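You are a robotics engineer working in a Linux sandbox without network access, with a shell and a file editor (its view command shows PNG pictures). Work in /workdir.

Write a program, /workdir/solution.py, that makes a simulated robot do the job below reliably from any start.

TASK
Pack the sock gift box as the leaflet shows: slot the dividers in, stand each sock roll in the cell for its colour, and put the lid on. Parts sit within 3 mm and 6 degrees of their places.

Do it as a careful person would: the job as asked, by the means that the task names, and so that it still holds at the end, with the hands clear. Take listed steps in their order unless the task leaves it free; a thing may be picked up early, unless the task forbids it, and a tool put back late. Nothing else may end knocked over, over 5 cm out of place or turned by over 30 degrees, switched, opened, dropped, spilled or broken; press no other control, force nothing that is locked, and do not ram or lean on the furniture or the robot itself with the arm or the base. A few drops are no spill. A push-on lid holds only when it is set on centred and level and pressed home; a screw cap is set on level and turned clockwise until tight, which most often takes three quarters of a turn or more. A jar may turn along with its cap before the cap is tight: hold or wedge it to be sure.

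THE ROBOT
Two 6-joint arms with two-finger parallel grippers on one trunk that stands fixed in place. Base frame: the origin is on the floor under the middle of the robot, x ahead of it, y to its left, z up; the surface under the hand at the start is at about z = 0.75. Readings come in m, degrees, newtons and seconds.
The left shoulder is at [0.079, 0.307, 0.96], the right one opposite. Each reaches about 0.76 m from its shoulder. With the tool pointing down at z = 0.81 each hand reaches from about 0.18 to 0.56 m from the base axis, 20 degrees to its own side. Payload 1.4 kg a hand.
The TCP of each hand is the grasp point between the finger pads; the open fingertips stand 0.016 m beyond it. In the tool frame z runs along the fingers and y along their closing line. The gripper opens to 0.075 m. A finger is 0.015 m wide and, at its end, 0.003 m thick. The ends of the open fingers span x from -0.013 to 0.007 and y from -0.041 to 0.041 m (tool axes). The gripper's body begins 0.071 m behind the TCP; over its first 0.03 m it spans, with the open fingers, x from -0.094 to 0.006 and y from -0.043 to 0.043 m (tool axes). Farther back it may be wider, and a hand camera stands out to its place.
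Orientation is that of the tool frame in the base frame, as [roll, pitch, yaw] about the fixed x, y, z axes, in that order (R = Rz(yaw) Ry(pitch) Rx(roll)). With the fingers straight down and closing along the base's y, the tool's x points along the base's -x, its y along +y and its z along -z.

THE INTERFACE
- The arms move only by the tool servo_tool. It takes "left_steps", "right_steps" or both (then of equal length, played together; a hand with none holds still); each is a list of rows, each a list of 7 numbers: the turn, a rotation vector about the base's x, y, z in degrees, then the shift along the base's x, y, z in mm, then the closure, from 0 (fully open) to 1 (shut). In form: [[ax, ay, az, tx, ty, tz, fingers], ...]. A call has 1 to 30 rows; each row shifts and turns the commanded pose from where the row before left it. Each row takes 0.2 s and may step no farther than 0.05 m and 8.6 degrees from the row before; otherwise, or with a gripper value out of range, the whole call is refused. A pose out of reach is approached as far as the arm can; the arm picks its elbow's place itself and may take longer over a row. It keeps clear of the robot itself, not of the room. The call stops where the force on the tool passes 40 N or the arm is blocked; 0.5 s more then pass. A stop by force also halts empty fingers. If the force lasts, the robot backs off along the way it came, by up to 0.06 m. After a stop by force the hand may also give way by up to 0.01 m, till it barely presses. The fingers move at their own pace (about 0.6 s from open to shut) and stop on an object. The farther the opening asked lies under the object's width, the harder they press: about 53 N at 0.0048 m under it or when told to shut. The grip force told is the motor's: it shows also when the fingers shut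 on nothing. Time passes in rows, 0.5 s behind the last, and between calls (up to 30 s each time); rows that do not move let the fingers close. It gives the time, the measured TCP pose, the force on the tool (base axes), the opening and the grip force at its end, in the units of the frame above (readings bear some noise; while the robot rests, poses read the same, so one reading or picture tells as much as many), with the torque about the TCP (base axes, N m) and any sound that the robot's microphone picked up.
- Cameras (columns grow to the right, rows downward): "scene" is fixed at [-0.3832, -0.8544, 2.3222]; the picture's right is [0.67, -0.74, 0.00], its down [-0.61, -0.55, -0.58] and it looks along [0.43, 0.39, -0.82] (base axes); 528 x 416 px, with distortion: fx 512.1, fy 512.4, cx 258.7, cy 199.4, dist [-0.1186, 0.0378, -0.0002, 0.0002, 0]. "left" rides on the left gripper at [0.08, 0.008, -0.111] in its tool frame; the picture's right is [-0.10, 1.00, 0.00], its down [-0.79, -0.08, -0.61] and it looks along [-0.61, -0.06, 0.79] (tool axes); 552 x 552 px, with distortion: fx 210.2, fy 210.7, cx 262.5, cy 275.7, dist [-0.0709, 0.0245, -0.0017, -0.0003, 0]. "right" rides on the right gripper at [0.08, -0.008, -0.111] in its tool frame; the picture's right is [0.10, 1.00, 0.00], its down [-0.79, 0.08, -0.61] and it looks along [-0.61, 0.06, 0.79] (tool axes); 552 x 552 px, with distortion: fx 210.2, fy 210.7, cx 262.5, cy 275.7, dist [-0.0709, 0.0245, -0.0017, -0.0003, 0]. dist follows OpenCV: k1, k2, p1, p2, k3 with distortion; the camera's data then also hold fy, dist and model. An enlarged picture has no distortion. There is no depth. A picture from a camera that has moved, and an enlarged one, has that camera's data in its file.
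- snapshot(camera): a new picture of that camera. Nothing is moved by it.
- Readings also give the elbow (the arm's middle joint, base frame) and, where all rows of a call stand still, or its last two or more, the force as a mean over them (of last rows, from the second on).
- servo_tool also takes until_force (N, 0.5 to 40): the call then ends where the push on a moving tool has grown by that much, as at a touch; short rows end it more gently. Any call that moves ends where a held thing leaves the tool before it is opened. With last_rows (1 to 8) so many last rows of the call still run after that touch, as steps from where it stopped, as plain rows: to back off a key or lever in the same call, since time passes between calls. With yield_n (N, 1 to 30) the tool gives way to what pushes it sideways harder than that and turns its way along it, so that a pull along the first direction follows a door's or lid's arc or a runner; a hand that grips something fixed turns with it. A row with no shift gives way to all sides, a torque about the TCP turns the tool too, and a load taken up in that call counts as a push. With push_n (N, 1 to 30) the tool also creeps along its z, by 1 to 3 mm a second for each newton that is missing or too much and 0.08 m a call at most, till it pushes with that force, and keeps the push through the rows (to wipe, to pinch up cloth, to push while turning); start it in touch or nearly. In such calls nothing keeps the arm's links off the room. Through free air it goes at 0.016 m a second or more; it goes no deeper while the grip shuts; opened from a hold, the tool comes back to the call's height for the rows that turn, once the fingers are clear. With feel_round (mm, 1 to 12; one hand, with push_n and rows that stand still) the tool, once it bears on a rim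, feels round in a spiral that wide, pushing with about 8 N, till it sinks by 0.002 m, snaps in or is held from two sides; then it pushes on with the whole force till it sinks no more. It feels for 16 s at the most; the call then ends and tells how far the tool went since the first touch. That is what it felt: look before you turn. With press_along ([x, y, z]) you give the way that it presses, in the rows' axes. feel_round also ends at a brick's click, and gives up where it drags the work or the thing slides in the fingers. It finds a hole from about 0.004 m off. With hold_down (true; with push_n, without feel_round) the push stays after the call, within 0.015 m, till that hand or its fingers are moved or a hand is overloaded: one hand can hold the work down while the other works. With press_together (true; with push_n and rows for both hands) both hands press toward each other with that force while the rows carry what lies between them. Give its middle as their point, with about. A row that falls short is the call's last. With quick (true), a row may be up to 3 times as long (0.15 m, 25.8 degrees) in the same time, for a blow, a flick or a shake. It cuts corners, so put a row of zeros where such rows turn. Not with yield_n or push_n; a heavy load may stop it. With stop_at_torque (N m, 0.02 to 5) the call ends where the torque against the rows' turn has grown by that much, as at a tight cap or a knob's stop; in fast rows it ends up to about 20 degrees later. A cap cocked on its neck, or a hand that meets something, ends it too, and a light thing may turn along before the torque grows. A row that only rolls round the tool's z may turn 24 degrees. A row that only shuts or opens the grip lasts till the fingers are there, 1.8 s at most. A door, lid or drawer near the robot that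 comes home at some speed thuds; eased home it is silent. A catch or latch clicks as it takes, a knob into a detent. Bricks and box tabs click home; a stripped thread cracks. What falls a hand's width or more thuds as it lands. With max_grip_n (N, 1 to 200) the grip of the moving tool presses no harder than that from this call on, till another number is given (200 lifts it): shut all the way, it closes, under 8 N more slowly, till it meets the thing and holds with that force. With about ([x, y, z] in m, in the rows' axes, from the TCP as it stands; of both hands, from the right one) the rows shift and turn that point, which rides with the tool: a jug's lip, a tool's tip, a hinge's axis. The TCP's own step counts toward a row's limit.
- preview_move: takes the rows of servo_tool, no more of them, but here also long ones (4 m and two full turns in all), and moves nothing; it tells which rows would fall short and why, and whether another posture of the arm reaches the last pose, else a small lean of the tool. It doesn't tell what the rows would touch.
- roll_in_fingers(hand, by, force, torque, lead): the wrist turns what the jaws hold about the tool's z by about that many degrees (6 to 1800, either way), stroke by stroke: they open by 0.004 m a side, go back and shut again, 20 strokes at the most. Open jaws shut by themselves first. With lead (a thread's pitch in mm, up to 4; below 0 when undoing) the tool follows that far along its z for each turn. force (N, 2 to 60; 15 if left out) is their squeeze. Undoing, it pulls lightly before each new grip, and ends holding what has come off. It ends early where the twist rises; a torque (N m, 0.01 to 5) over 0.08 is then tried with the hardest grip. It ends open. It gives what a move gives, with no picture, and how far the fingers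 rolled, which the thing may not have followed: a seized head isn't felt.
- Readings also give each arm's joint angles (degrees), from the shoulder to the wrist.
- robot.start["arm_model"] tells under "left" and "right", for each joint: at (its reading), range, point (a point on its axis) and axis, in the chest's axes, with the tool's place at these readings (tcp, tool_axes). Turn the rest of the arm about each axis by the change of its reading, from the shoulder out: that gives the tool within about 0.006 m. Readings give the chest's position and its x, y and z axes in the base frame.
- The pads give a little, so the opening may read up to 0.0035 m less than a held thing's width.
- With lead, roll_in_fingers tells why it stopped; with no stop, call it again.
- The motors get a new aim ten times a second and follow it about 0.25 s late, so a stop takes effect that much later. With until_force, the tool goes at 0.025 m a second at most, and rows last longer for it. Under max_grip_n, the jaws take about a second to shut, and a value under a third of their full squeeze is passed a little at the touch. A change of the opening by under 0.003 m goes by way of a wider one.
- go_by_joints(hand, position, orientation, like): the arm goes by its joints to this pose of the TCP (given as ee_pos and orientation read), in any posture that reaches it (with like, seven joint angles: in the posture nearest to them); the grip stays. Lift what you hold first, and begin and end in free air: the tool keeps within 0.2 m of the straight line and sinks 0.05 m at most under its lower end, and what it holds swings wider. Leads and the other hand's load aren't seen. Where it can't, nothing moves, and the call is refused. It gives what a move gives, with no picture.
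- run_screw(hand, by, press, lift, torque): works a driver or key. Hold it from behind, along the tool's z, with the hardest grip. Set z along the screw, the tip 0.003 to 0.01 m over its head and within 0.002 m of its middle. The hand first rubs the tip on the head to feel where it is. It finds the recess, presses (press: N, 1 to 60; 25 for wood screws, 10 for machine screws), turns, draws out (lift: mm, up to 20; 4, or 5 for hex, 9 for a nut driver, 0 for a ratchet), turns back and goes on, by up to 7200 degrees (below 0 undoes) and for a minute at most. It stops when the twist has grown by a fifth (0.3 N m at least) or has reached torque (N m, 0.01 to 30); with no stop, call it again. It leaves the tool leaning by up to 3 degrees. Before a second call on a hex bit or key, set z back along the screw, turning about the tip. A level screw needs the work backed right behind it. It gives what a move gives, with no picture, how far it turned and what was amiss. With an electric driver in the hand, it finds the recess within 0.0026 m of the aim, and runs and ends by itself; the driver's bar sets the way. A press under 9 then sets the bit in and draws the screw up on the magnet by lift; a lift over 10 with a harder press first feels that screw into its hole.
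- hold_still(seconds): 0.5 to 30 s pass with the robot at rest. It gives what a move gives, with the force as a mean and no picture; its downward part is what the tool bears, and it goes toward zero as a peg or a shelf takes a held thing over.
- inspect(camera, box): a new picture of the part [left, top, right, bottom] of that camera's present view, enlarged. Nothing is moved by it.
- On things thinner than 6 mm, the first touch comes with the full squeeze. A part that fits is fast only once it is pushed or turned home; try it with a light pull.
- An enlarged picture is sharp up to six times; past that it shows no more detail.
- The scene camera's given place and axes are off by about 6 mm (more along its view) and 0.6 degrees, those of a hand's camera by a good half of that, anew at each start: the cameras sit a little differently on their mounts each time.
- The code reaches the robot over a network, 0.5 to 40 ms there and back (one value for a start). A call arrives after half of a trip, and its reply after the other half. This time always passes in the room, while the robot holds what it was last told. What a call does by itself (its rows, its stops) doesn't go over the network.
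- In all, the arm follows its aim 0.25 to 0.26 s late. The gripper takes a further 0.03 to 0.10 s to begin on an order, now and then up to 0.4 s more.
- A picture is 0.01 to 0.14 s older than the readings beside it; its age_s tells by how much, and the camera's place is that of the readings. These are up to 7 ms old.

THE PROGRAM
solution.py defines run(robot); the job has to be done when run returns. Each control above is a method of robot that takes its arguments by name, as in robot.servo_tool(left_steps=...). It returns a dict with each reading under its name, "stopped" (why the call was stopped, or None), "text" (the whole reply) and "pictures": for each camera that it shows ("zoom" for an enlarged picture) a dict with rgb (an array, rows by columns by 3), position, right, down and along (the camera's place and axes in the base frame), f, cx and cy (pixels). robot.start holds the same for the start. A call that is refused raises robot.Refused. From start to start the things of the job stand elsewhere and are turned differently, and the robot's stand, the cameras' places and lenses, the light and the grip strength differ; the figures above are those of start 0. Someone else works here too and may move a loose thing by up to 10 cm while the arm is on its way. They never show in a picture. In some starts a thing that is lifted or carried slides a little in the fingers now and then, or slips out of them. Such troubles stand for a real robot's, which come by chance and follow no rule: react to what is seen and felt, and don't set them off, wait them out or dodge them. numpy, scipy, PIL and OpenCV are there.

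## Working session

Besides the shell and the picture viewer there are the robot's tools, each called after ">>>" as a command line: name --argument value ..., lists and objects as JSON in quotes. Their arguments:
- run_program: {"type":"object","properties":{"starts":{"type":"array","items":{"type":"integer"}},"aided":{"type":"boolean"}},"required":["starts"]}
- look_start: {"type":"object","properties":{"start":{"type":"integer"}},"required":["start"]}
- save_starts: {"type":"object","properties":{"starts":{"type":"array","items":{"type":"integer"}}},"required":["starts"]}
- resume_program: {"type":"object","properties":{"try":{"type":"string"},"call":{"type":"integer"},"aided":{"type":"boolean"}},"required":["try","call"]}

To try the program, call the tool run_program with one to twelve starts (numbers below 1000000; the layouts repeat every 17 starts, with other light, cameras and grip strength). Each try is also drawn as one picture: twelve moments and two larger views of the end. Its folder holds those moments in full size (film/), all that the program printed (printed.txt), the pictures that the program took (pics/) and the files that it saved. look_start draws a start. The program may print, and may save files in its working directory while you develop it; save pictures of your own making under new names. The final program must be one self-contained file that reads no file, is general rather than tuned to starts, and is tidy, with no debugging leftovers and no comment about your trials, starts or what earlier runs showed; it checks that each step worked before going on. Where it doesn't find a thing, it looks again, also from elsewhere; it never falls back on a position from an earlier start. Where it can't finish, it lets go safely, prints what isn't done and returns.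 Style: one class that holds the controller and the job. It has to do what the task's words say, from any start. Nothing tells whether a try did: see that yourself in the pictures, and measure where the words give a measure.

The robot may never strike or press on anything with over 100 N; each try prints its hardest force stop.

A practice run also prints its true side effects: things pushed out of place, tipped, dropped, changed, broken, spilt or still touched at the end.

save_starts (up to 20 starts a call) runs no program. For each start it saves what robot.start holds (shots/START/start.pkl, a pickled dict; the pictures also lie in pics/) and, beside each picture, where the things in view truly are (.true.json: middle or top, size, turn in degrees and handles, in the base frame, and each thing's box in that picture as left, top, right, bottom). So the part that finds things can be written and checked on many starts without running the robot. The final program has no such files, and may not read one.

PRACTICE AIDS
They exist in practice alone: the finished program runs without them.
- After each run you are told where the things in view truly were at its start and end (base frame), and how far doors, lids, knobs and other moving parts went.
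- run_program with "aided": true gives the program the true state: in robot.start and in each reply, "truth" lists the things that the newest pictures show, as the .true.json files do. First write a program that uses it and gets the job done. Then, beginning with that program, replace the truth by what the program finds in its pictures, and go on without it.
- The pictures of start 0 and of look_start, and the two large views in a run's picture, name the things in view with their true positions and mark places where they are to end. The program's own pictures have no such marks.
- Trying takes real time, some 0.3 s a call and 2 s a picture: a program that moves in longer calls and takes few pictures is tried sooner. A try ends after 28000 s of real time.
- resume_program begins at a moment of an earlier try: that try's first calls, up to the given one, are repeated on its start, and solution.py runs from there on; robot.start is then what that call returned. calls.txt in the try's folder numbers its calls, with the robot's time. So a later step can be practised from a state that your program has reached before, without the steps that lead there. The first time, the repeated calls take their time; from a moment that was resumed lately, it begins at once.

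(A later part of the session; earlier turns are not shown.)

```bash
cd /workdir/dev; cat src/3_motion.py src/4_sight.py
```

```text
class GiftBoxPacker:
    """The controller of both arms and the packing job."""

    def __init__(self, robot):
        self.robot = robot
        self.state = robot.start
        self.arms = {side: self.new_arm(side) for side in ("left", "right")}
        self.left, self.right = self.arms["left"], self.arms["right"]
        self.box = None
        # The doubt about the left and the right joints' errors and the box's x, y and heading.
        self.doubt = np.diag(np.square([2.0, 2.0, 2.0, 2.5, 2.0, 2.5] * 2 + [200, 200, 60]))
        self.dividers_in = []
        self.loose_dividers = []
        self.cells = [Record(colour=colour, place=upright((x * 1.005, y * 1.005, FLOOR)))
                      for row, x in zip(PATTERN, grid_lines(3)[::-1])
                      for colour, y in zip(row, grid_lines(4)[::-1])]
        self.rolls = []
        self.free_spots = []
        self.lid = None

    # ------------------------------------------------------------- the arms

    def new_arm(self, side):
        reading = self.reading(side)
        camera = self.camera_pose(self.robot.start["pictures"][side])
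        return Record(side=side, command=reading, width=JAW, mount=inverse(reading) @ camera,
                      errors=np.zeros(6), sighted=False, load=None, taken_at=None)

    def reading(self, side):
        pose = frame(np.array(self.state[side + "_ee_pos"]) * 1000)
        angles = self.state[side + "_orientation"]
        pose[:3, :3] = Rotation.from_euler("xyz", angles, degrees=True).as_matrix()
        return pose

    def opening(self, arm):
        return 1000 * self.state[arm.side + "_opening"]

    def tool(self, arm):
        """Where the tool truly is: its reading, corrected by the joints' learnt errors."""
        return self.with_errors(arm.side, self.reading(arm.side), arm.errors)

    @staticmethod
    def with_errors(side, pose, errors):
        joints = joint_angles(side, pose)
        return pose @ inverse(tool_pose(side, joints)) @ tool_pose(side, joints + errors)

    @staticmethod
    def slack(arm, *poses):
        """How far the joints stay from their limits in all of these poses."""
        joints = np.array([joint_angles(arm.side, pose) for pose in poses])
        read = joints - arm.errors
        return min((read - JOINT_LOW).min(), (JOINT_HIGH - read).min(),
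                   (joints[:, 2].min() - JOINT_LOW[2]) / 3)

    def drive(self, arm, commands, stride=30.0, rest=1, **options):
        """Pass through commanded poses in as few calls as can be. False if a call was stopped."""
        closure = float(np.clip(1 - arm.width / JAW, 0, 1))
        rows = []
        for command in commands:
            change = difference(arm.command, command)
            count = int(max(length(change[:3]) / stride, length(change[3:]) / 8.0)) + 1
            rows += [[*(np.roll(change, 3) / count).tolist(), closure]] * count
            arm.command = command
        rows += [[0.0] * 6 + [closure]] * rest
        for first in range(0, len(rows), 30):
            steps = {arm.side + "_steps": rows[first:first + 30]}
            self.state = self.robot.servo_tool(**steps, **options)
            if self.state["stopped"] or "out of reach" in self.state["text"]:
                arm.command = self.reading(arm.side)
                return False
        return True

    def play(self, arm, goals, **options):
        """Pass through true tool poses."""
        return self.drive(arm, [self.with_errors(arm.side, goal, -arm.errors) for goal in goals], **options)

    def nudge(self, arm, change, **options):
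        return self.drive(arm, [moved(arm.command, np.asarray(change, float))], **options)

    def steer(self, arm, miss, step):
        """One step against a miss. The command creeps on until it overcomes the joints' friction."""
        change = 0.8 * miss
        change[2] = np.clip(miss[2], -step, step)
        return self.nudge(arm, change, stride=12.0)

    def lift(self, arm, height, stride=10.0):
        """Rise straight up; the command leads by what the joints' friction takes."""
        lag = self.reading(arm.side)[2, 3] - arm.command[2, 3]
        return self.nudge(arm, (0, 0, height + lag + 4, 0, 0, 0), stride=stride)

    def bears(self, arm, force=3.0):
        """Whether the tool, or what it holds, rests on something."""
        lag = self.reading(arm.side)[2, 3] - arm.command[2, 3]
        return lag > 9 + 1.5 * force or lag > 2 and self.state[arm.side + "_force"][2] > force

    def settle(self, arm, goal, within=0.7, step=12.0):
        """Steer to a pose by the readings. False if the tool comes to bear on something first."""
        for _ in range(5 + int(abs(goal[2, 3] - self.tool(arm)[2, 3]) / step)):
            miss = difference(self.tool(arm), goal)
            if max(length(miss[:2]), abs(miss[2]) / 2, length(miss[3:])) < within:
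                break
            if not self.steer(arm, miss, step) or self.bears(arm):
                return False
        return True

    def lower(self, arm, goal):
        """Go straight down to a pose, and on until the tool stalls. How far above the pose that is."""
        stall, miss = 0.0, difference(self.tool(arm), goal)
        for _ in range(40):
            if stall > 4.5 or miss[2] > 8 or self.bears(arm):
                break
            self.steer(arm, np.r_[miss[:2], -3.5, miss[3:]], 3.5)
            before, miss = miss, difference(self.tool(arm), goal)
            stall = max(0.0, stall + 3.1 - (miss[2] - before[2]))
        return -miss[2]

    def wiggle(self, arm, radius):
        """Circle, so that what has caught on a chamfer slides down it. How far the tool sank."""
        before = self.tool(arm)[2, 3]
        angles = np.radians(np.arange(0, 900, 60))
        circle = radius * np.c_[round_about(angles)[0], np.outer(np.sin(1.5 * angles), (0, 0, 0.3))]
        self.drive(arm, [*(moved(arm.command, change) for change in circle), arm.command])
        return before - self.tool(arm)[2, 3]

    def slide_home(self, arm, goal):
        """Lower the held part to a tool pose, easing it over what it catches on. True once it is there."""
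        height = self.lower(arm, goal)
        while height > 5:
            self.note("caught", height)
            if self.wiggle(arm, 2.5) < 3.5 and self.wiggle(arm, 4) < 2.5:
                return False
            eased = self.tool(arm)[2, 3] - goal[2, 3]
            height = self.lower(arm, goal)
            self.note("eased", eased, height)
            if height > max(5, eased - 4):
                return False
        self.note("home", height)
        return True

    def press(self, arm, force):
        """Lean on what the tool rests on, with about this force."""
        for _ in range(8):
            if self.bears(arm, force) or not self.nudge(arm, (0, 0, -5, 0, 0, 0)):
                break

    def within_reach(self, arm, pose):
        """The pose, with the tool leaned outward or inward as far as the arm's joints ask."""
        outward = upright((0, 0, 0), bearing(arm.side, pose[:, 3]))[:3, :3] @ (0, -1, 0)
        for lean in sorted(range(-30, 31, 2), key=abs):
            leaned = moved(pose, np.r_[0, 0, 0, lean * outward])
            if self.slack(arm, leaned) > 4:
                return leaned
        return pose

    def swing_path(self, arm, goal, height):
        """A way that rises to `height` above the table and swings about the arm's base to over the goal."""
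        ends = [raised(pose, max(0.0, TABLE + height - pose[2, 3])) for pose in (self.tool(arm), goal)]
        swings = [bearing(arm.side, pose[:, 3]) for pose in ends]
        outward = [inverse(upright(arm_base(arm.side), swing)) @ pose for swing, pose in zip(swings, ends)]
        leans = [inverse(upright(pose[:3, 3], heading_of(pose))) @ pose for pose in outward]
        first, last = (np.r_[swing, pose[:3, 3], heading_of(pose)] for swing, pose in zip(swings, outward))
        change = difference(*ends)
        count = int(max(length(change[:3]) / 38, length(change[3:]) / 7.5, abs(last[4] - first[4]) / 12)) + 1
        path = []
        for share in np.arange(count + 1) / count:
            swing, *at, heading = first + share * (last - first)
            path.append(upright(arm_base(arm.side), swing) @ upright(at, heading)
                        @ moved(leans[0], share * difference(*leans)))
        return [self.within_reach(arm, pose) for pose in path]

    def travel(self, arm, goal, height=CARRY):
        for _ in range(3):
            if self.play(arm, [*self.swing_path(arm, goal, height), goal], stride=46.0):
                return
            if length(difference(self.tool(arm), goal)) < 20:
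                return
            height += 30 * bool(self.state["stopped"])
            goal = self.within_reach(arm, goal)
        raise RuntimeError(f"the {arm.side} arm can't get to where it has to")

    def set_jaws(self, arm, width, force=200):
        rest = 1 + int(abs(width - self.opening(arm)) / 25) + 4 * (width == 0)
        arm.width = width
        self.drive(arm, [], rest=rest, max_grip_n=force)

    def grasp(self, arm, widths, force):
        """Shut the jaws on a part and lift it a little. Whether they hold something of these widths."""
        arm.taken_at, wide = self.tool(arm), arm.width
        self.set_jaws(arm, widths[1] + 2)
        self.set_jaws(arm, 0, force)
        if not widths[0] < self.opening(arm) < widths[1]:
            self.set_jaws(arm, wide)
        self.lift(arm, 22, stride=8.0)
        return widths[0] < self.opening(arm) < widths[1]

    def let_go(self, arm, width, rise):
        """Ease the push, open the jaws and rise."""
        self.drive(arm, [self.reading(arm.side)], rest=0)
        self.set_jaws(arm, width)
        arm.load = None
        self.lift(arm, rise)

    def lookout(self, arm, x, y, height, tilt=0.0, heading=None):
        """The nearest reachable pose to one with the tool over (x, y)."""
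        at = np.array([x, y, TABLE + height])
        heading = bearing(arm.side, at) if heading is None else heading
        inward = np.r_[(arm_base(arm.side) - at)[:2], 0]
        for step in range(60):
            pose = hand_frame(at + inward * step / 120, heading, min(tilt + 1.5 * step, max(tilt, 35)))
            if self.slack(arm, pose) > 6:
                break
        return pose

    def park(self, arm):
        """Move an arm out to its own side, clear of the other arm and the work."""
        at = (250, 1.7 * arm_base(arm.side)[1], TABLE + 200)
        if length(self.tool(arm)[:3, 3] - at) > 30:
            self.travel(arm, hand_frame(at, 0, 0))

    # ----------------------------------------------------------- the cameras

    @staticmethod
    def camera_pose(picture):
        pose = frame(np.array(picture["position"]) * 1000)
        axes = np.array([picture["right"], picture["down"], picture["along"]]).T
        pose[:3, :3] = Rotation.from_matrix(axes).as_matrix()
        return pose

    def look(self, arm, points, margin=18):
        """An enlarged picture around these points, by an arm's camera or (None) the scene camera."""
        camera = arm.side if arm else "scene"
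        lens = self.robot.start["pictures"][camera]
        pose = self.tool(arm) @ arm.mount if arm else self.camera_pose(lens)
        seen = carry(inverse(pose), points)
        flat = np.clip(seen[:, :2] / np.maximum(seen[:, 2:], 10), -1.6, 1.6)
        square = (flat ** 2).sum(axis=1, keepdims=True)
        k1, k2 = lens.get("dist", (0, 0))[:2]
        pixels = flat * (1 + k1 * square + k2 * square ** 2) * lens["f"] + (lens["cx"], lens["cy"])
        size = np.array(lens["rgb"].shape[1::-1])
        low = np.clip(pixels.min(axis=0) - margin, 0, size - 60)
        high = np.clip(pixels.max(axis=0) + margin, low + 60, size)
        reply = self.robot.inspect(camera=camera, box=[int(v) for v in (*low, *high)])
        picture = reply["pictures"]["zoom"]
        rgb = cv2.GaussianBlur(np.asarray(picture["rgb"], np.float32), (0, 0), 0.6)
        usable = np.zeros(rgb.shape[:2], np.uint8)
        usable[3:-3, 3:-3] = 1
        view = Record(rgb=rgb, usable=usable, pose=pose, focal=picture["f"],
                      centre=np.array([picture["cx"], picture["cy"]]))
        if arm:
            view = masked(view, [carry(self.tool(arm), part) for part in self.hand_solids(arm)])
        return view

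    def hand_solids(self, arm):
        """The fingers and the gripper's body, a little enlarged, in the tool's frame."""
        half = self.opening(arm) / 2
        sections = (((9, -5, 18, 5), (9, -35, -12, 9)), ((9, -35, -12, 9), (9, -96, -52, 38)))
        solids = [[(x, s * (half + y), z) for front, back, z, thick in section
                   for x in (front, back) for y in (-1.5, thick)]
                  for section in sections for s in (-1, 1)]
        return solids + [list(product((9, -96), (-half - 40, half + 40), (-52, -140)))]

    def calibrate_mount(self, arm):
        """Find where the camera sits on the hand from the open fingers in its picture."""
        self.set_jaws(arm, JAW)
        tool = self.tool(arm)
        model = partial(finger_edges, opening=self.opening(arm))
        view = self.look(arm, carry(tool, model(None)[:, :3]), margin=14)
        view.usable[3:-3, 3:-3] = 1
        image = 60 * np.log(view.rgb.max(axis=2).clip(0, 120) + 20)
        shifts = np.array(list(product((-5, -2.5, 0, 2.5, 5), (-5, 0, 5), (0,)))) @ view.pose[:3, :3].T
        fingers = max((fit(view, image, model, tool, (4, 4, 4, 0.05, 0.05, 0.2), (8, 5, 3, 2.5),
                           start=frame(shift) @ tool) for shift in shifts), key=lambda f: f.count)
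        if fingers.count < 44:
            return False
        arm.mount = inverse(fingers.pose) @ view.pose
        return True

    def watch(self, arm, x, y, distance=300.0):
        """Take the camera to where it has a place on the table in clear view beside the fingers."""
        self.make_way(arm)
        for tilt in range(5, 61, 5):
            aim = hand_frame((x, y, TABLE + 30), bearing(arm.side, (x, y)) / 2, tilt)
            pose = aim @ frame((0.16 * distance - 80, 0, 111 - distance))
            if self.slack(arm, pose) > 6:
                break
        arm.width = 0
        self.travel(arm, pose)

    def surveys(self, arm, about, closely=False):
        """Views of an arm's half of the table from one place after another, the nearest to `about` first."""
        side = np.sign(arm_base(arm.side)[1])
        stops = sorted(product((450, 600, 300), side * np.array([420, 130])),
                       key=lambda stop: length(np.subtract(stop, about[:2])))
        parts = list(product(((-85, 8), (-8, 85)), ((-125, -37), (-53, 35)))) if closely else [((-85, 85), (-125, 35))]
        for distance, (x, y) in product((310, 240), stops):
            self.watch(arm, x, y, distance)
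            for across, down in parts:
                yield self.look(arm, carry(self.tool(arm) @ arm.mount, np.c_[across, down, (100, 100)]), 0)

    def make_way(self, arm):
        self.park(self.left if arm is self.right else self.right)

    # --------------------------------------------------------------- the box

    def fit_box(self, view, start, spread, reaches=(6, 4, 3, 2)):
        """Fit the box, with what is in it, to a view."""
        tops = [carry(start @ roll.cell.place, roll_solid(RIM - FLOOR - 2, 3.0))
                for roll in self.rolls if roll.cell]
        model = partial(box_edges, dividers=self.dividers_in)
        return fit(masked(view, tops), whiteness(view), model, start, spread, reaches)

    def spot_box(self, view, guess, spread, span, turns):
        """The box's fit in a view, within `span` of a guess; None if it isn't there."""
        image = whiteness(view)
        if span > 20:
            starts = [fit(view, image, box_outline, pose, spread, (16, 12, 8, 5)).pose for _, pose in
                      search(view, image, box_outline, guess, span, turns, 3.0, blur=1.3, keep=4)]
        else:
            model = partial(box_edges, dividers=self.dividers_in)
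            starts = [guess, fit(view, image, box_outline, guess, spread, (12, 8, 5)).pose,
                      search(view, image, model, guess, span, turns, 1.0, blur=1.2)[0][1]]
        best = max((self.fit_box(view, start, spread) for start in starts), key=lambda f: f.count * f.support)
        self.note("box", offset(guess, best.pose), best.support, best.count, best.doubt)
        needed = 30 if length(offset(guess, best.pose)) < 7 else 55
        return best if best.support > 0.6 and best.count > needed else None

    def look_at_box(self, arm, box, beyond):
        view = self.look(arm, carry(box, block(np.add(BOX_RIM, beyond), SHOULDER, RIM)), margin=10)
        return masked(view, [carry(self.tool(arm), arm.load)] if arm.load is not None else [])

    def sight_box(self, arm):
        """Look at the box from where the hand is. Its pose as this arm has to aim for it, or None."""
        spread = (8, 8, 4, 1.5, 1.5, 3) if arm.sighted else (15, 15, 10, 4, 4, 5)
        for span, turns in ((12, (-2, 0, 2)), (130, range(-32, 33, 4)))[not arm.sighted:]:
            found = self.spot_box(self.look_at_box(arm, self.box, span / 2), self.box, spread, span, turns)
            if found is not None:
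                seen = inverse(self.tool(arm)) @ found.pose
                self.learn(arm, found.pose, found.doubt)
                return self.tool(arm) @ seen
        return None

    def track_box(self, arm, box):
        """The box's pose after a small step of the hand; None if it has been moved meanwhile."""
        found = self.fit_box(self.look_at_box(arm, box, 4), box, (4, 4, 3, 1, 1, 1.5), (9, 6, 4, 3, 2))
        change = offset(box, found.pose)
        self.note("track", change, found.support, found.count, found.doubt)
        if found.support < 0.6 or found.count < 24 or length(change[:2]) > 6:
            return None
        return found.pose

    def learn(self, arm, seen, blur):
        """Update the joints' errors and the box's place: the box stands level on the table."""
        joints = joint_angles(arm.side, self.tool(arm))
        grasp = inverse(tool_pose(arm.side, joints)) @ seen
        first = 0 if arm is self.left else 6
        slopes = np.zeros((6, 15))
        slopes[(0, 1, 5), (12, 13, 14)] = -1
        for k, unit in enumerate(np.eye(6)):
            slopes[:, first + k] = difference(seen, tool_pose(arm.side, joints + 0.1 * unit) @ grasp) / 0.1
        miss = difference(seen, self.box)
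        strayed = length(miss[:2]) + 2 * abs(miss[5]) > (10 if arm.sighted else 60)
        doubt = self.doubt + np.diag(np.square([0.06] * 12 + ([200, 200, 60] if strayed else [1, 1, 0.4])))
        noise = np.diag(np.square((2, 2, 1.5, 0.4, 0.4, 0.7)) + np.square(blur))
        gain = doubt @ slopes.T @ np.linalg.inv(slopes @ doubt @ slopes.T + noise)
        left, right, (x, y, turn) = np.split(gain @ miss, (6, 12))
        self.left.errors, self.right.errors = self.left.errors + left, self.right.errors + right
        self.box = moved(self.box, np.array([x, y, 0, 0, 0, turn]))
        self.doubt = doubt - gain @ slopes @ doubt
        arm.sighted = True

    def view_box(self, arm, height=CARRY + 10, back=0.0, turn=0.0, tilt=8.0):
        """Go over the box and look at it; if it isn't there, search the table for it."""
        self.make_way(arm)
        for _ in range(3):
            ahead = bearing(arm.side, self.box[:, 3])
            x, y, _ = carry(upright(self.box[:3, 3], ahead), (-back, 0, 0))
            self.travel(arm, self.lookout(arm, x, y, height, tilt, ahead + turn))
            box = self.sight_box(arm)
            if box is not None:
                return box
            if arm.load is None:
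                self.find_box()
            height += 25
        raise RuntimeError("the box can't be seen")

    def find_box(self):
        known = self.box is not None
        for view in self.surveys(self.right, self.box[:, 3] if known else (450, 0)):
            guess = upright((450, np.clip(view.pose[1, 3], -200, 200), TABLE),
                            heading_of(self.box) if known else 0)
            found = self.spot_box(view, guess, (15, 15, 10, 4, 4, 5), 330, range(-88, 89, 4))
            if found is not None:
                self.box = upright((*found.pose[:2, 3], TABLE), heading_of(found.pose))
                self.doubt[12:, 12:] += np.diag(np.square((200, 200, 60)))
                return
        raise RuntimeError("the box wasn't found")

    def calibrate(self, arm):
        """Learn an arm's camera mount and joint errors from several views of the box."""
        self.make_way(arm)
        ahead = bearing(arm.side, self.box[:, 3])
        for back, aside in ((50, 0), (90, 30), (10, -30), (130, 0), (60, 150)):
            x, y, _ = carry(upright(self.box[:3, 3], ahead), (-back, aside, 0))
            self.travel(arm, self.lookout(arm, x, y, 110), 110)
            if self.calibrate_mount(arm):
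                break
        else:
            raise RuntimeError(f"the {arm.side} camera can't make out its fingers")
        for stand in ((260, 0, 0, 5), (150, 120, 0, 35), (CARRY, -40, 45, 5)):
            self.view_box(arm, *stand)

    def reach_box(self, arm, aim, height):
        """Travel to a tool pose given in the box's frame, until the box is found where it was expected."""
        for _ in range(6):
            self.travel(arm, self.box @ aim, height)
            box = self.sight_box(arm)
            if box is None:
                self.view_box(arm)
            elif length(offset(box @ aim, self.tool(arm))) < 14:
                return box
        raise RuntimeError("the box doesn't stay in its place")

    def guide(self, arm, box, aim, lined_up, step, track=None):
        """Steer to a tool pose given in the box's frame, with a picture after each step.

        Ends when `lined_up` is content with the miss, told in the box's axes, or when
        the tool bears on something. Gives the box's pose, or None if the box got away.
        """
        for _ in range(14):
            miss = difference(inverse(box) @ self.tool(arm), aim)
            self.note("guide", miss)
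            if lined_up(miss) or self.bears(arm):
                break
            self.steer(arm, difference(self.tool(arm), box @ aim), step)
            box = (track or self.track_box)(arm, box)
            if box is None:
                break
        return box
```

```bash
cd /workdir/dev; cat src/5_div.py src/6_rolls.py
```

```text
    # ---------------------------------------------------------- the dividers

    def dividers_to_try(self, size):
        """The standing dividers of a size: those already seen, then those of one new view after another."""
        views = self.surveys(self.right, self.box[:2, 3] - (0, 300))
        while True:
            for divider in sorted(self.loose_dividers, key=lambda d: -d.merit - d.whole):
                if divider.size == size:
                    self.loose_dividers = [d for d in self.loose_dividers if d is not divider]
                    yield divider
            view = next(views, None)
            if view is None:
                return
            view = masked(view, [carry(self.box, block(BOX_OUTER, 0, RIM))])
            self.loose_dividers = spot_dividers(view, upright((450, -380, TRAY), 90), (270, 330),
                                                np.arange(-30, 31, 1.0), 30, 0.8)
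            self.note("dividers", *[(d.size, d.pose[:2, 3], round(d.merit, 2), d.whole) for d in self.loose_dividers])

    def plan_divider(self, arm, divider, place):
        """The grip, and the ways round for taking and placing, that suit the arm best."""
        shift = -7.0 if divider.size == SHORT else -20.0
        plans = []
        for tilt, take, lean, put in product(range(5, 36, 5), (0, 180), (0, 2, -2, 4, -4, 7, -7), (0, 180)):
            grip = hand_frame((shift, 0, DIVIDER_HEIGHT - 3 - 0.15 * tilt), 0, tilt)
            source = divider.pose @ upright((0, 0, 0), take)
            target = place @ upright((0, 0, 0), put)
            leaned = moved(grip, np.array([0, 0, 0, lean, 0, 0]))
            slack = self.slack(arm, source @ leaned, raised(source @ leaned, 40),
                               self.box @ target @ grip, raised(self.box @ target @ grip, 55))
            merit = min(slack, 7) + 0.02 * slack - 0.08 * abs(tilt - 10) - 0.4 * abs(lean)
            plans.append(Record(merit=merit, slack=slack, size=divider.size, grip=leaned,
                                held=inverse(grip), source=source, place=target))
        return max(plans, key=lambda plan: plan.merit)

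    def take_divider(self, arm, plan):
        """Line the jaws up over a standing divider, grip it and lift it. Its pose in the hand, or None."""
        pose = plan.source
        arm.width = 30
        self.travel(arm, raised(pose @ plan.grip, 40), 100)
        for attempt in range(6):
            view = self.look(arm, carry(pose, block((plan.size / 2 + 30, 20), 30, DIVIDER_HEIGHT)), 8)
            found = spot_dividers(view, pose, 16, np.arange(-4, 4.1, 0.5), 2, 0.55)
            self.note("hover", *[(d.size, offset(pose, d.pose), round(d.merit, 2)) for d in found])
            if not found or found[0].size != plan.size:
                return None
            still = length(offset(pose, found[0].pose)[:2]) < 3
            pose = found[0].pose
            if attempt and still:
                break
            self.settle(arm, raised(pose @ plan.grip, 27), 1.5)
        if not self.settle(arm, pose @ plan.grip):
            return None
        along, _, up, _, pitch, _ = offset(inverse(plan.grip), inverse(self.tool(arm)) @ pose)
        if not self.grasp(arm, (0.8, 5), 200):
            return None
        held = plan.held @ frame((along, 0, up), (0, pitch, 0))
        return self.held_divider(arm, plan.size, held, (0.1, 0.4, 0.1, 0.05, 0.1, 0.5), 0)

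    def held_divider(self, arm, size, held, spread=(0.1, 0.04, 3, 0.05, 5, 0.04), beyond=2.2):
        """The divider's pose in the hand, measured anew if it has slid by more than `beyond`."""
        tool = self.tool(arm)
        view = self.look(arm, carry(tool @ held, block((size / 4 + 12, 12), 0, DIVIDER_HEIGHT) - (size / 4, 0, 0)))
        found = fit_held_divider(view, size, tool @ held, spread)
        self.note("held", offset(tool @ held, found.pose), found.support, found.merit)
        if found.support > 0.4 and np.abs(offset(tool @ held, found.pose)).max() > beyond:
            held = inverse(tool) @ found.pose
        arm.load = carry(held, block((size / 2 + 2, 3.5), -2, DIVIDER_HEIGHT + 1))
        return held

    def insert_divider(self, arm, size, held, place):
        """Bring the held divider over its grooves and slide it down them. False if it was lost."""
        clear = RIM - FLOOR

        def lined_up(miss):
            along, across, _ = miss[:3] @ place[:3, :3]
            at_ends = abs(across) + abs(np.radians(miss[5])) * size / 2
            return at_ends < 1.0 and abs(along) < 1.0 and length(miss[3:5]) < 1.0 and miss[2] > -3

        for along, across in PROBES:
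            box = self.reach_box(arm, raised(place, clear + 18) @ inverse(held), 100)
            if self.opening(arm) < 0.8:
                return False
            held = self.held_divider(arm, size, held)
            aim = place @ frame((along, across, 0)) @ inverse(held)
            box = self.guide(arm, box, raised(aim, clear + 4), lined_up, 8.0)
            if box is not None:
                if self.slide_home(arm, box @ aim):
                    return True
                held = self.held_divider(arm, size, held)
                self.play(arm, [raised(box @ place, clear + 6) @ inverse(held)], stride=5.0)
                self.wiggle(arm, 2.5)
            self.lift(arm, 20)
        raise RuntimeError("a divider would not go into its grooves")

    def check_divider(self, arm, size, place):
        """How far each end of a slotted divider stands above its place; None if it isn't in its grooves."""
        tool = self.tool(arm)
        sides = [moved(raised(tool, 25), np.r_[s * 85 * tool[:3, 1], 0, 0, 0]) for s in (-1, 1)]
        self.travel(arm, max(sides, key=lambda pose: min(self.slack(arm, pose), 8)
                             - length(pose[:2, 3] - self.box[:2, 3]) / 50), 100)
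        box = self.sight_box(arm)
        box = self.view_box(arm) if box is None else box
        view = self.look(arm, carry(box @ place, block((size / 2, 10), 20, DIVIDER_HEIGHT + 10)))
        found = fit(view, whiteness(view), partial(divider_edges, size=size), box @ place,
                    (0.5, 0.2, 4, 0.05, 2, 0.1), (6, 4, 2))
        self.note("seated", offset(box @ place, found.pose), found.support, found.count)
        if found.support < 0.35:
            return None
        return carry(inverse(box @ place) @ found.pose, [(-size / 2, 0, 0), (size / 2, 0, 0)])[:, 2]

    def push_down(self, arm, spot, force):
        """Press on a spot, given as a pose in the box's frame, with the shut fingertips."""
        aims = [spot @ upright((0, 0, 0), turn) @ top_grip(tilt, 0)
                for tilt in (0, 10, 20, 30) for turn in (90, -90, 45, -45, 135, -135)]
        aim = max(aims, key=lambda pose: min(self.slack(arm, self.box @ pose, raised(self.box @ pose, 40)), 6))
        arm.width = 0
        self.travel(arm, raised(self.box @ aim, 25))
        self.settle(arm, raised(self.box @ aim, 8))
        self.lower(arm, self.box @ aim)
        self.press(arm, force)
        self.lift(arm, 45)

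    def seat_divider(self, arm, size, place):
        """See that a divider is down in its grooves, and press an end home that isn't."""
        for _ in range(4):
            ends = self.check_divider(arm, size, place)
            if ends is None:
                break
            if ends.max() < 2.5:
                return
            along = (size / 2 - 27) * (1 if ends[1] > ends[0] else -1)
            self.push_down(arm, place @ frame((along, 0, DIVIDER_HEIGHT + ends.max() / 2)), 8)
        raise RuntimeError("a divider doesn't sit in its grooves")

    def slot_divider(self, size, axis, line):
        arm = self.right
        place = upright((0, line, FLOOR)) if axis == 0 else upright((line, 0, FLOOR), 90)
        for divider in islice(self.dividers_to_try(size), 14):
            plan = self.plan_divider(arm, divider, place)
            self.note("plan", plan.slack, 180 - lean_of(plan.grip), heading_of(plan.source), heading_of(plan.place))
            held = self.take_divider(arm, plan) if plan.slack > 1 else None
            if held is not None and self.insert_divider(arm, size, held, plan.place):
                self.let_go(arm, 24, 35)
                self.seat_divider(arm, size, plan.place)
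                self.dividers_in.append((axis, line))
                return
            arm.load = None
        raise RuntimeError("no standing divider of the needed length could be taken")

    # ------------------------------------------------------------- the rolls

    def pose_of(self, place):
        """Where a roll or a place for one is now; those in the box move with it."""
        return self.box @ place.cell.place if place.cell else place.pose

    def enter_rolls(self, seen):
        """Bring the list of rolls up to date with what a view shows."""
        for sight in seen:
            known = [roll for roll in self.rolls if length(self.pose_of(roll)[:2, 3] - sight.pose[:2, 3]) < 28]
            cells = [cell for cell in self.cells if length(offset(self.box @ cell.place, sight.pose)[:2]) < 20]
            if known:
                known[0].pose = sight.pose
            else:
                self.rolls.append(Record(**vars(sight), cell=cells[0] if cells else None,
                                         done=False, correction=np.zeros(2), misses=0))

    def missing_colours(self):
        return [name for name in COLOURS if sum(roll.colour == name for roll in self.rolls) < 2]

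    def find_rolls(self, about):
        """Survey the table until two upright rolls of each colour are known."""
        for arm, count in ((self.left, 48), (self.right, 24)):
            for k, view in enumerate(islice(self.surveys(arm, about, closely=True), count)):
                self.enter_rolls(spot_rolls(view, np.r_[view.pose[:2, 3], TABLE + 2], 450))
                if k % 4 == 3 and not self.missing_colours():
                    self.note("rolls", *[(roll.colour, roll.pose[:2, 3].round()) for roll in self.rolls if not roll.done])
                    return
        raise RuntimeError("no upright roll was found of: " + ", ".join(self.missing_colours()))

    def clearance(self, arm, tool, place, roll):
        """How far the fingers and the camera stay from other things when the tool has a roll at a place."""
        outline = [(7, z) for z in range(16, -33, -4)] + [(z - 19, z) for z in range(16, -13, -4)] + [(2, 16)]
        half = ROLL_RADIUS + (3.5 if place.cell else 6)
        fingers = [(x, s * (half + np.interp(z, (-32, -12, 16), (22, 8, 3))), z) for x, z in outline for s in (-1, 1)]
        points = carry(tool, [arm.mount[:3, 3], *fingers])
        gaps = [points[:, 2] - TABLE, (np.abs(points) - PLATFORM).max(axis=1) - 10]
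        for pose, top in ((self.box, RIM - 7 * bool(place.cell)), (self.lid, LID_HEIGHT)):
            gaps.append((np.abs(carry(inverse(pose), points)) - (*BOX_OUTER, top)).max(axis=1))
        posts = [(self.pose_of(other), ROLL_RADIUS, ROLL_HEIGHT) for other in self.rolls if other is not roll]
        for pose, radius, top in [(self.lid, BOW_RADIUS, BOW_TOP), *posts]:
            beside = points - carry(pose, (0, 0, top))
            gaps.append(np.maximum(length(beside[:, :2]) - radius, beside[:, 2]))
        camera, *fingers = np.min(gaps, axis=0)
        return min(camera - 18, *fingers)

    def rate_grips(self, arm, place, roll):
        """For each tilt, how comfortably an arm gets at a roll at a place, and with which heading."""
        pose = self.pose_of(place)
        ratings = np.full((len(TILTS), 2), -np.inf)
        for (k, tilt), turn in product(enumerate(TILTS), (0, 10, -10, 22, -22, 35, -35, 50, -50, 70, -70)):
            heading = bearing(arm.side, pose[:, 3]) + turn
            tool = facing(pose, heading) @ top_grip(tilt, ROLL_GRIP)
            slack = self.slack(arm, tool, raised(tool, 45))
            ease = slack > 2 and min(slack - 2, self.clearance(arm, tool, place, roll) - 1, 4)
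            if ease > 0 and ease - abs(turn) / 100 > ratings[k, 0]:
                ratings[k] = ease - abs(turn) / 100, heading
        return ratings

    def next_move(self):
        """The next carry of a roll: to its cell, or to where the next one can take it there.

        The cells farthest from the left arm come first, while the box is still open to view.
        """
        taken = [roll.cell for roll in self.rolls]
        empty = [Record(cell=cell) for cell in self.cells if all(cell is not other for other in taken)]
        spots = [Record(cell=None, pose=pose) for pose in self.free_spots
                 if all(length(offset(pose, self.pose_of(roll))[:2]) > 50 for roll in self.rolls)
                 and all((np.abs(offset(thing, pose)[:2]) - BOX_OUTER).max() > 28 for thing in (self.box, self.lid))]
        waiting = [roll for roll in self.rolls if not roll.done]
        places = waiting + empty + spots
        rate = cache(lambda side, p, r: self.rate_grips(self.arms[side], places[p], waiting[r] if p == r else None))

        def best_move(r, start, end):
            moves = []
            for side, arm in self.arms.items():
                take, put = (rate(side, p, r if p == r else -1) for p in (start, end))
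                merit = np.minimum(take[:, 0], put[:, 0]) - 0.04 * np.abs(TILTS - 22) - waiting[r].misses
                k = merit.argmax()
                moves.append(Record(merit=merit[k] - 0.3 * (arm is self.right), arm=arm, roll=waiting[r],
                                    place=places[end], tilt=TILTS[k], take=take[k, 1], put=put[k, 1]))
            return max(moves, key=lambda move: move.merit)

        def relay(r, via, end):
            move = best_move(r, r, via)
            move.merit = min(move.merit, best_move(r, via, end).merit) - 0.3 * (places[via].cell is None)
            return move

        free = range(len(waiting), len(places))
        ends = sorted((p for p, place in enumerate(places) if place.cell),
                      key=lambda p: -length(self.pose_of(places[p])[:2, 3] - arm_base("left")[:2]))
        for least, end in product((2, 0, -np.inf), ends):
            suited = [r for r, roll in enumerate(waiting) if roll.colour == places[end].cell.colour]
            if end in free:
                choices = ((best_move(r, r, end) for r in suited),
                           (relay(r, via, end) for r, via in product(suited, free) if via != end))
            elif end in suited:
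                choices = ([best_move(end, end, end)],)
            else:
                choices = ([best_move(end, end, via) for via in free if least < 0],)
            for moves in choices:
                move = max(moves, key=lambda move: move.merit, default=None)
                if move and move.merit > least:
                    return move
        raise RuntimeError("the remaining rolls are out of the hands' reach")

    def sight_roll(self, arm, roll):
        """Look for a roll where it should be. Its pose as this arm has to aim for it, or None."""
        at = self.pose_of(roll)[:3, 3]
        for span in (45, 125):
            seen = spot_rolls(self.look(arm, at + block((span, span), 15, ROLL_HEIGHT), 0), at, span)
            self.enter_rolls(seen)
            if seen and length(seen[0].pose[:2, 3] - at[:2]) < 28 and seen[0].colour == roll.colour:
                return seen[0].pose
        self.rolls = [other for other in self.rolls if other is not roll]
        return None

    def take_roll(self, move):
        """Line the jaws up over a roll, grip its top and lift it. Its pose in the hand, or None."""
        arm, roll = move.arm, move.roll
        grip, hover = top_grip(move.tilt, ROLL_GRIP), 38 + 1.8 * max(0, move.tilt - 45)
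        pose = self.pose_of(roll)
        self.make_way(arm)
        arm.width = 2 * ROLL_RADIUS + (8 if roll.cell else 12)
        self.travel(arm, raised(facing(pose, move.take) @ grip, hover + 12))
        for attempt in range(6):
            before, pose = pose, self.sight_roll(arm, roll)
            if pose is None:
                return None
            self.note("hover", difference(facing(before, 0), facing(pose, 0)))
            goal = facing(pose, move.take) @ grip
            if attempt and length(pose[:2, 3] - before[:2, 3]) < 3:
                break
            self.settle(arm, raised(goal, hover), 1.5)
        if not roll.cell and self.clearance(arm, goal, roll, roll) < -1.5 or not self.settle(arm, goal):
            return None
        along, _, up, _, pitch, _ = offset(inverse(grip), inverse(self.tool(arm)) @ facing(pose, move.take))
        if not self.grasp(arm, (35, 45), 30):
            return None
        if not roll.cell and lean_of(pose) < 2.2:
            self.free_spots.append(upright(pose[:3, 3]))
        self.rolls = [other for other in self.rolls if other is not roll]
        return self.held_roll(arm, inverse(grip) @ frame((along, 0, up), (0, pitch, 0)))

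    def held_roll(self, arm, held):
        """The roll's pose in the hand, measured by its band; None if the hand is empty."""
        arm.load = None
        if self.opening(arm) < 30:
            return None
        guess = self.tool(arm) @ held
        view = self.look(arm, carry(guess, roll_solid(0, 8)), 0)
        image = 2 * tone(view)
        found = max((fit(view, image, band_edges, guess, (3, 0.6, 4, 0.6, 5, 0.01), (20, 12, 8, 5, 3),
                         start=guess @ frame((0, 0, slid))) for slid in (0, -4, -8)), key=lambda f: f.count)
        self.note("held", offset(guess, found.pose), found.support, self.opening(arm))
        held = inverse(self.tool(arm)) @ found.pose if found.support > 0.6 else held
        arm.load = carry(held, roll_solid(-2, 2))
        return held

    def put_roll(self, move, held):
        """Stand the held roll at its place and let go. False if it was lost on the way."""
        arm, cell = move.arm, move.place.cell

        def lined_up(miss):
            return length(miss[:2]) < 1.2 and length(miss[3:5]) < 1.5 and miss[2] > -4

        for _ in range(5):
            if cell:
                place = frame((*move.roll.correction, 0)) @ facing(cell.place, move.put - heading_of(self.box))
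                base = self.reach_box(arm, raised(place, 68) @ inverse(held), CARRY)
            else:
                place, base = facing(move.place.pose, move.put), np.eye(4)
                self.travel(arm, raised(place, 60) @ inverse(held))
            held = self.held_roll(arm, held)
            if held is None:
                return False
            aim = place @ inverse(held)
            base = self.guide(arm, base, raised(aim, 48), lined_up, 12.0) if cell else base
            if base is not None:
                self.settle(arm, raised(base @ aim, 6), 1.0, step=10.0)
                height = self.lower(arm, base @ aim)
                self.note("stood", difference(self.tool(arm), base @ aim))
                if height < 6:
                    self.let_go(arm, 2 * ROLL_RADIUS + 7, 45 + 1.5 * max(0, move.tilt - 40))
                    return True
            self.lift(arm, 40)
        raise RuntimeError(f"a {move.roll.colour} roll would not go down into its place")

    def judge_roll(self, roll, box, pose, within):
        """Mark a roll as done if it stands upright in the middle of a cell of its colour."""
        miss = offset(box @ roll.cell.place, facing(pose, heading_of(box)) @ frame((0, 0, ROLL_HEIGHT / 2)))
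        self.note("judged", roll.colour, miss - (0, 0, 26, 0, 0, 0))
        roll.done = roll.colour == roll.cell.colour and length(miss[:2]) < within and length(miss[3:5]) < 4
        if roll.colour == roll.cell.colour and not roll.done:
            roll.correction = (roll.correction - 0.6 * miss[:2]).clip(-2, 2)

    def carry_roll(self, move):
        arm, roll, cell = move.arm, move.roll, move.place.cell
        self.note("move", arm.side, roll.colour, self.pose_of(roll)[:2, 3], "to", cell and cell.colour,
                  self.pose_of(move.place)[:2, 3], "tilt", move.tilt, move.take, move.put, move.merit)
        held = self.take_roll(move)
        if held is None:
            roll.misses += 0.5
        elif self.put_roll(move, held):
            roll.cell, roll.pose = cell, self.pose_of(move.place)
            self.rolls.append(roll)
            box = self.sight_box(arm) if cell else None
            box = self.view_box(arm) if cell and box is None else box
            pose = self.sight_roll(arm, roll)
            if cell and pose is not None:
                self.judge_roll(roll, box, pose, 2.3)

    def check_rolls(self):
        """Measure all rolls in the box from above. Whether each is in its place."""
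        box = self.view_box(self.right, 150)
        for roll in list(self.rolls):
            pose = self.sight_roll(self.right, roll)
            if pose is not None and roll.cell:
                self.judge_roll(roll, box, pose, 2.5)
        return self.rolls_done() == len(self.cells)

    def rolls_done(self):
        return sum(roll.done for roll in self.rolls)

    def fill_cells(self):
        about = self.box[:2, 3] + (0, 400)
        for _ in range(60):
            if self.rolls_done() == len(self.cells) and self.check_rolls():
                return
            if self.missing_colours():
                self.find_rolls(about)
            move = self.next_move()
            about = self.pose_of(move.roll)[:2, 3]
            self.carry_roll(move)
        raise RuntimeError("the rolls don't stay in their places")
```

```bash
cd /workdir/dev; cat src/7_lid.py src/9_run.py wrap.py build.sh lg ../solution.py
```

```text
    # --------------------------------------------------------------- the lid

    def find_lid(self):
        about = self.box[:2, 3] + (200, 0) if self.lid is None else self.lid[:2, 3]
        for view in self.surveys(self.right, about):
            found = spot_lid(view, upright((*about, TABLE)), (15, 15, 4, 1.5, 1.5, 4), 300, range(-88, 89, 4))
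            if found is not None:
                self.lid = upright((*found[:2, 3], TABLE), heading_of(found))
                return
        raise RuntimeError("the lid wasn't found")

    def plan_lid(self, arm):
        """The grip on the bow, and the way round on the box, that suit the arm best."""
        plans = []
        for tilt, turn, put in product(range(10, 57, 3), range(-40, 41, 10), (0, 180)):
            heading = bearing(arm.side, self.lid[:, 3]) + turn - heading_of(self.lid)
            grip = upright((0, 0, 0), heading) @ top_grip(tilt, LID_HEIGHT + 4)
            place = upright((0, 0, SHOULDER), put)
            ends = (self.lid @ grip, self.box @ place @ grip)
            slack = self.slack(arm, *ends, *(raised(end, 65) for end in ends))
            plans.append(Record(merit=min(slack, 7) - 0.1 * abs(tilt - 22) - abs(turn) / 50, grip=grip, place=place))
        return max(plans, key=lambda plan: plan.merit)

    def take_lid(self, arm, plan):
        """Line the jaws up over the bow, grip it and lift the lid. Its pose in the hand, or None."""
        arm.width = JAW
        planned = self.lid
        self.travel(arm, raised(self.lid @ plan.grip, 65))
        for attempt in range(6):
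            view = self.look(arm, carry(self.lid, block(np.add(BOX_OUTER, 25), 0, LID_HEIGHT)))
            pose = spot_lid(view, self.lid, (8, 8, 3, 1.5, 1.5, 3), 110, range(-32, 33, 4))
            if pose is None:
                self.find_lid()
                return None
            self.note("hover", offset(self.lid, pose))
            still, self.lid = length(offset(self.lid, pose)[:2]) < 3, pose
            if length(offset(planned, pose)) > 20:
                return None
            if attempt and still:
                break
            self.settle(arm, raised(pose @ plan.grip, 45), 1.5)
        if not self.settle(arm, self.lid @ plan.grip):
            return None
        held = inverse(self.tool(arm)) @ self.lid
        if not self.grasp(arm, (10, 56), 200):
            return None
        arm.load = carry(held, block(BOX_OUTER, 0, LID_HEIGHT))
        view = self.look(arm, carry(self.tool(arm), arm.load))
        pose = spot_lid(view, self.tool(arm) @ held, (4, 4, 3, 3, 3, 5), 12, range(-44, 45, 4))
        self.note("held", None if pose is None else offset(self.tool(arm) @ held, pose), self.opening(arm))
        return held if pose is None else inverse(self.tool(arm)) @ pose

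    def stand_by(self):
        """Put the left hand beside the box, where its camera sees under the lid. The box as it sees it."""
        arm = self.left
        arm.width = 0
        for _ in range(3):
            x, y = self.box[:2, 3] + (-60, 185)
            self.travel(arm, self.lookout(arm, max(x, 270), y, 200, 12, -15), 200)
            expected, box = self.box, self.sight_box(arm)
            if box is not None and length(offset(expected, box)[:2]) < 20:
                return box
        raise RuntimeError("the box can't be seen")

    def watch_lid(self, scene, guess):
        """The lid's pose in the box's frame as the left camera sees it, or None."""
        lid = scene.box @ guess
        solid = block(np.add(BOX_OUTER, 1), -1, LID_HEIGHT + 1)
        view = self.look(self.left, np.vstack([carry(scene.box, solid), carry(lid, solid)]), 12)
        view = masked(view, [carry(self.tool(self.right), part) for part in self.hand_solids(self.right)])
        lid = spot_lid(view, lid, (8, 8, 6, 4, 4, 3), 16, range(-8, 9, 2))
        if lid is None:
            return None
        if offset(scene.box, lid)[2] > RIM:
            box = fit(masked(view, [carry(lid, solid)]), whiteness(view), box_outline, scene.box,
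                      (3, 3, 0.05, 0.05, 0.05, 1), (9, 6, 4, 3, 2))
            self.note("under", offset(scene.box, box.pose), box.support, box.count)
            if box.support < 0.5:
                return None
            scene.box = box.pose
        self.note("lid", offset(scene.box, lid))
        return inverse(scene.box) @ lid

    def put_lid(self, arm, scene, held, place):
        """Bring the held lid over the box, slide it down the rim and press it home. False if it was lost."""
        clear = RIM - SHOULDER

        def track(_arm, box):
            lid = self.watch_lid(scene, inverse(box) @ self.tool(arm) @ held)
            return None if lid is None else self.tool(arm) @ held @ inverse(lid)

        def lined_up(miss):
            return length(miss[:2]) < 0.8 and abs(miss[5]) < 0.4 and length(miss[3:5]) < 0.7 and miss[2] > -3

        for probe in PROBES:
            self.travel(arm, raised(self.box @ place, clear + 30) @ inverse(held))
            if self.opening(arm) < 10:
                return False
            box = track(arm, self.box)
            if box is not None:
                held = inverse(self.tool(arm)) @ moved(self.tool(arm) @ held,
                                                       difference(box, self.box) * (0, 0, 0, 1, 1, 1))
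                box = track(arm, self.box)
            aim = place @ frame((*probe, 0)) @ inverse(held)
            box = None if box is None else self.guide(arm, box, raised(aim, clear + 8), lined_up, 8.0, track)
            if box is None:
                self.travel(arm, raised(arm.taken_at, 80))
                scene.box = self.stand_by()
            elif self.slide_home(arm, box @ aim):
                self.press(arm, 12)
                return True
        raise RuntimeError("the lid would not go on")

    def seat_lid(self, arm, scene, place):
        """See that the lid is down all round, and press a corner home that isn't."""
        corners = block(np.subtract(BOX_OUTER, 10), LID_HEIGHT, LID_HEIGHT)
        for _ in range(4):
            lid = self.watch_lid(scene, place)
            if lid is None or length(offset(place, lid)[:2]) > 5:
                break
            highest = max(carry(lid, corners), key=lambda corner: corner[2])
            if highest[2] < SHOULDER + LID_HEIGHT + 3:
                return
            self.push_down(arm, upright(highest * (0.6, 0.6, 1)), 12)
        raise RuntimeError("the lid doesn't sit home")

    def close_box(self):
        arm = self.right
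        self.park(arm)
        for _ in range(6):
            scene = Record(box=self.stand_by())
            plan = self.plan_lid(arm)
            self.note("plan", plan.merit, 180 - lean_of(plan.grip))
            held = self.take_lid(arm, plan)
            if held is not None and self.put_lid(arm, scene, held, plan.place):
                self.let_go(arm, JAW, 50)
                self.seat_lid(arm, scene, plan.place)
                return
            arm.load = None
        raise RuntimeError("the lid could not be taken")

    # --------------------------------------------------------------- the job

    def note(self, *words):
        pass

    def pack(self):
        self.find_box()
        self.calibrate(self.right)
        self.calibrate(self.left)
        self.make_way(self.right)
        for line in grid_lines(2)[::-1]:
            self.slot_divider(LONG, 1, line)
        for line in grid_lines(3)[[1, 2, 0]]:
            self.slot_divider(SHORT, 0, line)
        self.find_lid()
        self.fill_cells()
        self.close_box()

    def withdraw(self, arm):
        """Set down what a hand still holds where it was taken, and move the hand clear."""
        try:
            if arm.load is not None:
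                self.travel(arm, raised(arm.taken_at, 60))
                self.lower(arm, arm.taken_at)
                self.let_go(arm, min(self.opening(arm) + 14, JAW), 50)
            self.park(arm)
        except (RuntimeError, self.robot.Refused) as trouble:
            print(f"The {arm.side} hand could not be withdrawn: {trouble}.")

    def run(self):
        try:
            self.pack()
            print("The gift box is packed and closed.")
        except (RuntimeError, self.robot.Refused) as trouble:
            print(f"Stopped: {trouble}. Not done: {5 - len(self.dividers_in)} dividers, "
                  f"{len(self.cells) - self.rolls_done()} rolls and the lid.")
        for arm in (self.left, self.right):
            self.withdraw(arm)


def run(robot):
    GiftBoxPacker(robot).run()
"""dev wrapper: logs to log.txt, saves every view (v###.pkl) and the packer's state (s###.pkl) for resume"""
import sys, pickle, traceback, os, numpy as np, cv2, time, types
import core
from core import *
np.set_printoptions(precision=1,suppress=True,linewidth=200)
LOG=None
def log(*a):
    print(*map(fmt,a),file=LOG,flush=True)
def fmt(x): return str(round(float(x),2)) if isinstance(x,(float,np.floating)) else '('+' '.join(map(fmt,x))+')' if isinstance(x,tuple) else str(x)
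def short(t): return f"{t['name'].replace(' sock roll','').replace(' divider','')} {[round(c*1000) for c in t['centre']]} y{t['yaw']:.0f} t{t['tilt']}"
class Spy:
    def __init__(s,robot): s.r=robot; s.start=robot.start; s.Refused=robot.Refused; s.n=0; s.seen=set(); s.truth=None; s.clock=0
    def __getattr__(s,name):
        def call(**kw):
            r=getattr(s.r,name)(**kw); s.n+=1
            if name=='servo_tool':
                h='left' if 'left_steps' in kw else 'right'; s.clock=r['clock']; rows=np.array(kw[h+'_steps'])
                known=('left_','right_','chest','clock','left joints','right joints')
                extra=[l for l in r['text'].split('\n') if not l.startswith(known)]
                log(f'  #{s.n} t{r["clock"]} {h[0]} n{len(rows)} d',rows[:,3:6].sum(0),'at',np.array(r[h+'_ee_pos'])*1000,'F',r[h+'_force'],'op',r[h+'_opening']*1000,'g',r[h+'_grip_force'],*(['STOP',r['stopped']] if r['stopped'] else []),*(['TEXT']+extra if extra else []))
            if r.get('truth'):
                s.truth=r['truth']; new=[short(t) for t in r['truth'] if short(t) not in s.seen]; s.seen|=set(new)
                if new: log(f'  #{s.n} TRUE','; '.join(new))
            return r
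        return call
_fit=core.fit; FITS=[]
def fit2(view,image,model,prior,spread,*a,**k):
    r=_fit(view,image,model,prior,spread,*a,**k)
    if hasattr(view,'id'):
        px,_,vis=trace(view,r.pose,model(eye_in(view,r.pose)))
        with open(f'v{view.id:04d}.fits','ab') as f: pickle.dump((getattr(model,'func',model).__name__,px[vis].astype(np.float32),r.support,r.count),f)
    return r
core.fit=fit2
class Dev(core.GiftBoxPacker):
    def note(s,*a): log(f'#{s.robot.n}',*a)
    def look(s,arm,*a,**k):
        v=super().look(arm,*a,**k); v.id=s.robot.n
        d={**vars(v),'rgb':None,'usable':np.packbits(v.usable),'shape':v.usable.shape,'truth':s.robot.truth,'by':sys._getframe(1).f_code.co_name,'side':arm and arm.side,'self':s.snap()}
        pickle.dump(d,open(f'v{v.id:04d}.pkl','wb')); log(f'  #{v.id} look',d['by'],d['side'],'f',round(v.focal)); return v
    def snap(s): return {k:({a:b for a,b in v.items() if a not in('pictures','text','arm_model')} if k=='state' else v) for k,v in vars(s).items() if k!='robot'}
def traced(name):
    def f(s,*a,**k):
        log(f'#{s.robot.n} >>',name,*[getattr(x,'side',None) or getattr(x,'colour',None) or (x if np.isscalar(x) else '.') for x in a])
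        pickle.dump(s.snap(),open(f's{s.robot.n:04d}.pkl','wb'))
        return getattr(core.GiftBoxPacker,name)(s,*a,**k)
    return f
for n in dir(core.GiftBoxPacker):
    if n.split('_')[0] in("carry","seat","push","slot",'find','take','insert','calibrate','fill','put','close','press','check','rescue','reseat','stand'): setattr(Dev,n,traced(n))
def run(robot,body=None,state=None):
    global LOG
    LOG=open('log.txt','w'); t=time.time(); spy=Spy(robot)
    if state:
        d=os.path.dirname(state); spy.start={**pickle.load(open(d+'/start.pkl','rb')),**{k:v for k,v in robot.start.items() if k!='pictures'}}
    pickle.dump(spy.start,open('start.pkl','wb'))
    p=Dev(spy)
    if state: vars(p).update(pickle.load(open(state,'rb')))
    try: (body or Dev.run)(p)
    except Exception: log(traceback.format_exc()); print(traceback.format_exc()[-300:])
    log('END',spy.n,'calls',spy.clock,'s; real',round(time.time()-t))
cd /workdir/dev; cat $(LC_ALL=C ls src/*.py) > core.py; python3 -m pyflakes core.py 2>/dev/null; python3 -c "import core"
printf 'import sys; sys.path.insert(0,"/workdir/dev")\nfrom wrap import run\n' > ../solution.py; date
#!/usr/bin/env python3
# lg RUN [from to] [-v]: compact log (notes only; -v: moves and truth too)
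import sys,re,glob
a=[x for x in sys.argv[1:] if x[0]!='-']; v='-v' in sys.argv; t='-t' in sys.argv
D=(glob.glob(f'/workdir/runs/{a[0]}') or glob.glob(f'/workdir/runs/{a[0]}*'))[0]; lo,hi=(int(a[1]),int(a[2])) if len(a)>1 else (0,1e9); n=0
for l in open(D+'/log.txt'):
    m=re.match(r'\s*#(\d+)',l)
    if m: n=int(m[1])
    if not lo<=n<=hi or ' look ' in l: continue
    if l[0]==' ' and m and not(v or 'STOP' in l or 'TEXT' in l or (t and 'TRUE' in l)): continue
    if re.match(r'#\d+ (box|track|guide) ',l) and not(v or '-g' in sys.argv): continue
    l=re.sub(r' doubt.*','',l)
    print(re.sub(r'\s+',' ',l).replace('[ ','[').replace(' ]',']').replace(', ',',')[:230])
import sys; sys.path.insert(0,"/workdir/dev")
import wrap
from core import *
def body(p):
    b=tuple(round(c*100) for c in [t for t in p.robot.start['truth'] if t['name']=='gift box'][0]['centre'][:2])
    p.find_box(); p.calibrate(p.right); p.calibrate(p.left); p.make_way(p.right)
    if b in((49,-5),(39,-20)): p.find_lid(); p.close_box()
    elif b in((34,0),(49,-15)):
        p.find_lid(); p.find_rolls(p.box[:2,3]+(0,400))
        for _ in range(4): p.carry_roll(p.next_move())
    else:
        for line in grid_lines(2)[::-1]: p.slot_divider(LONG,1,line)
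def run(robot): wrap.run(robot,body)
```

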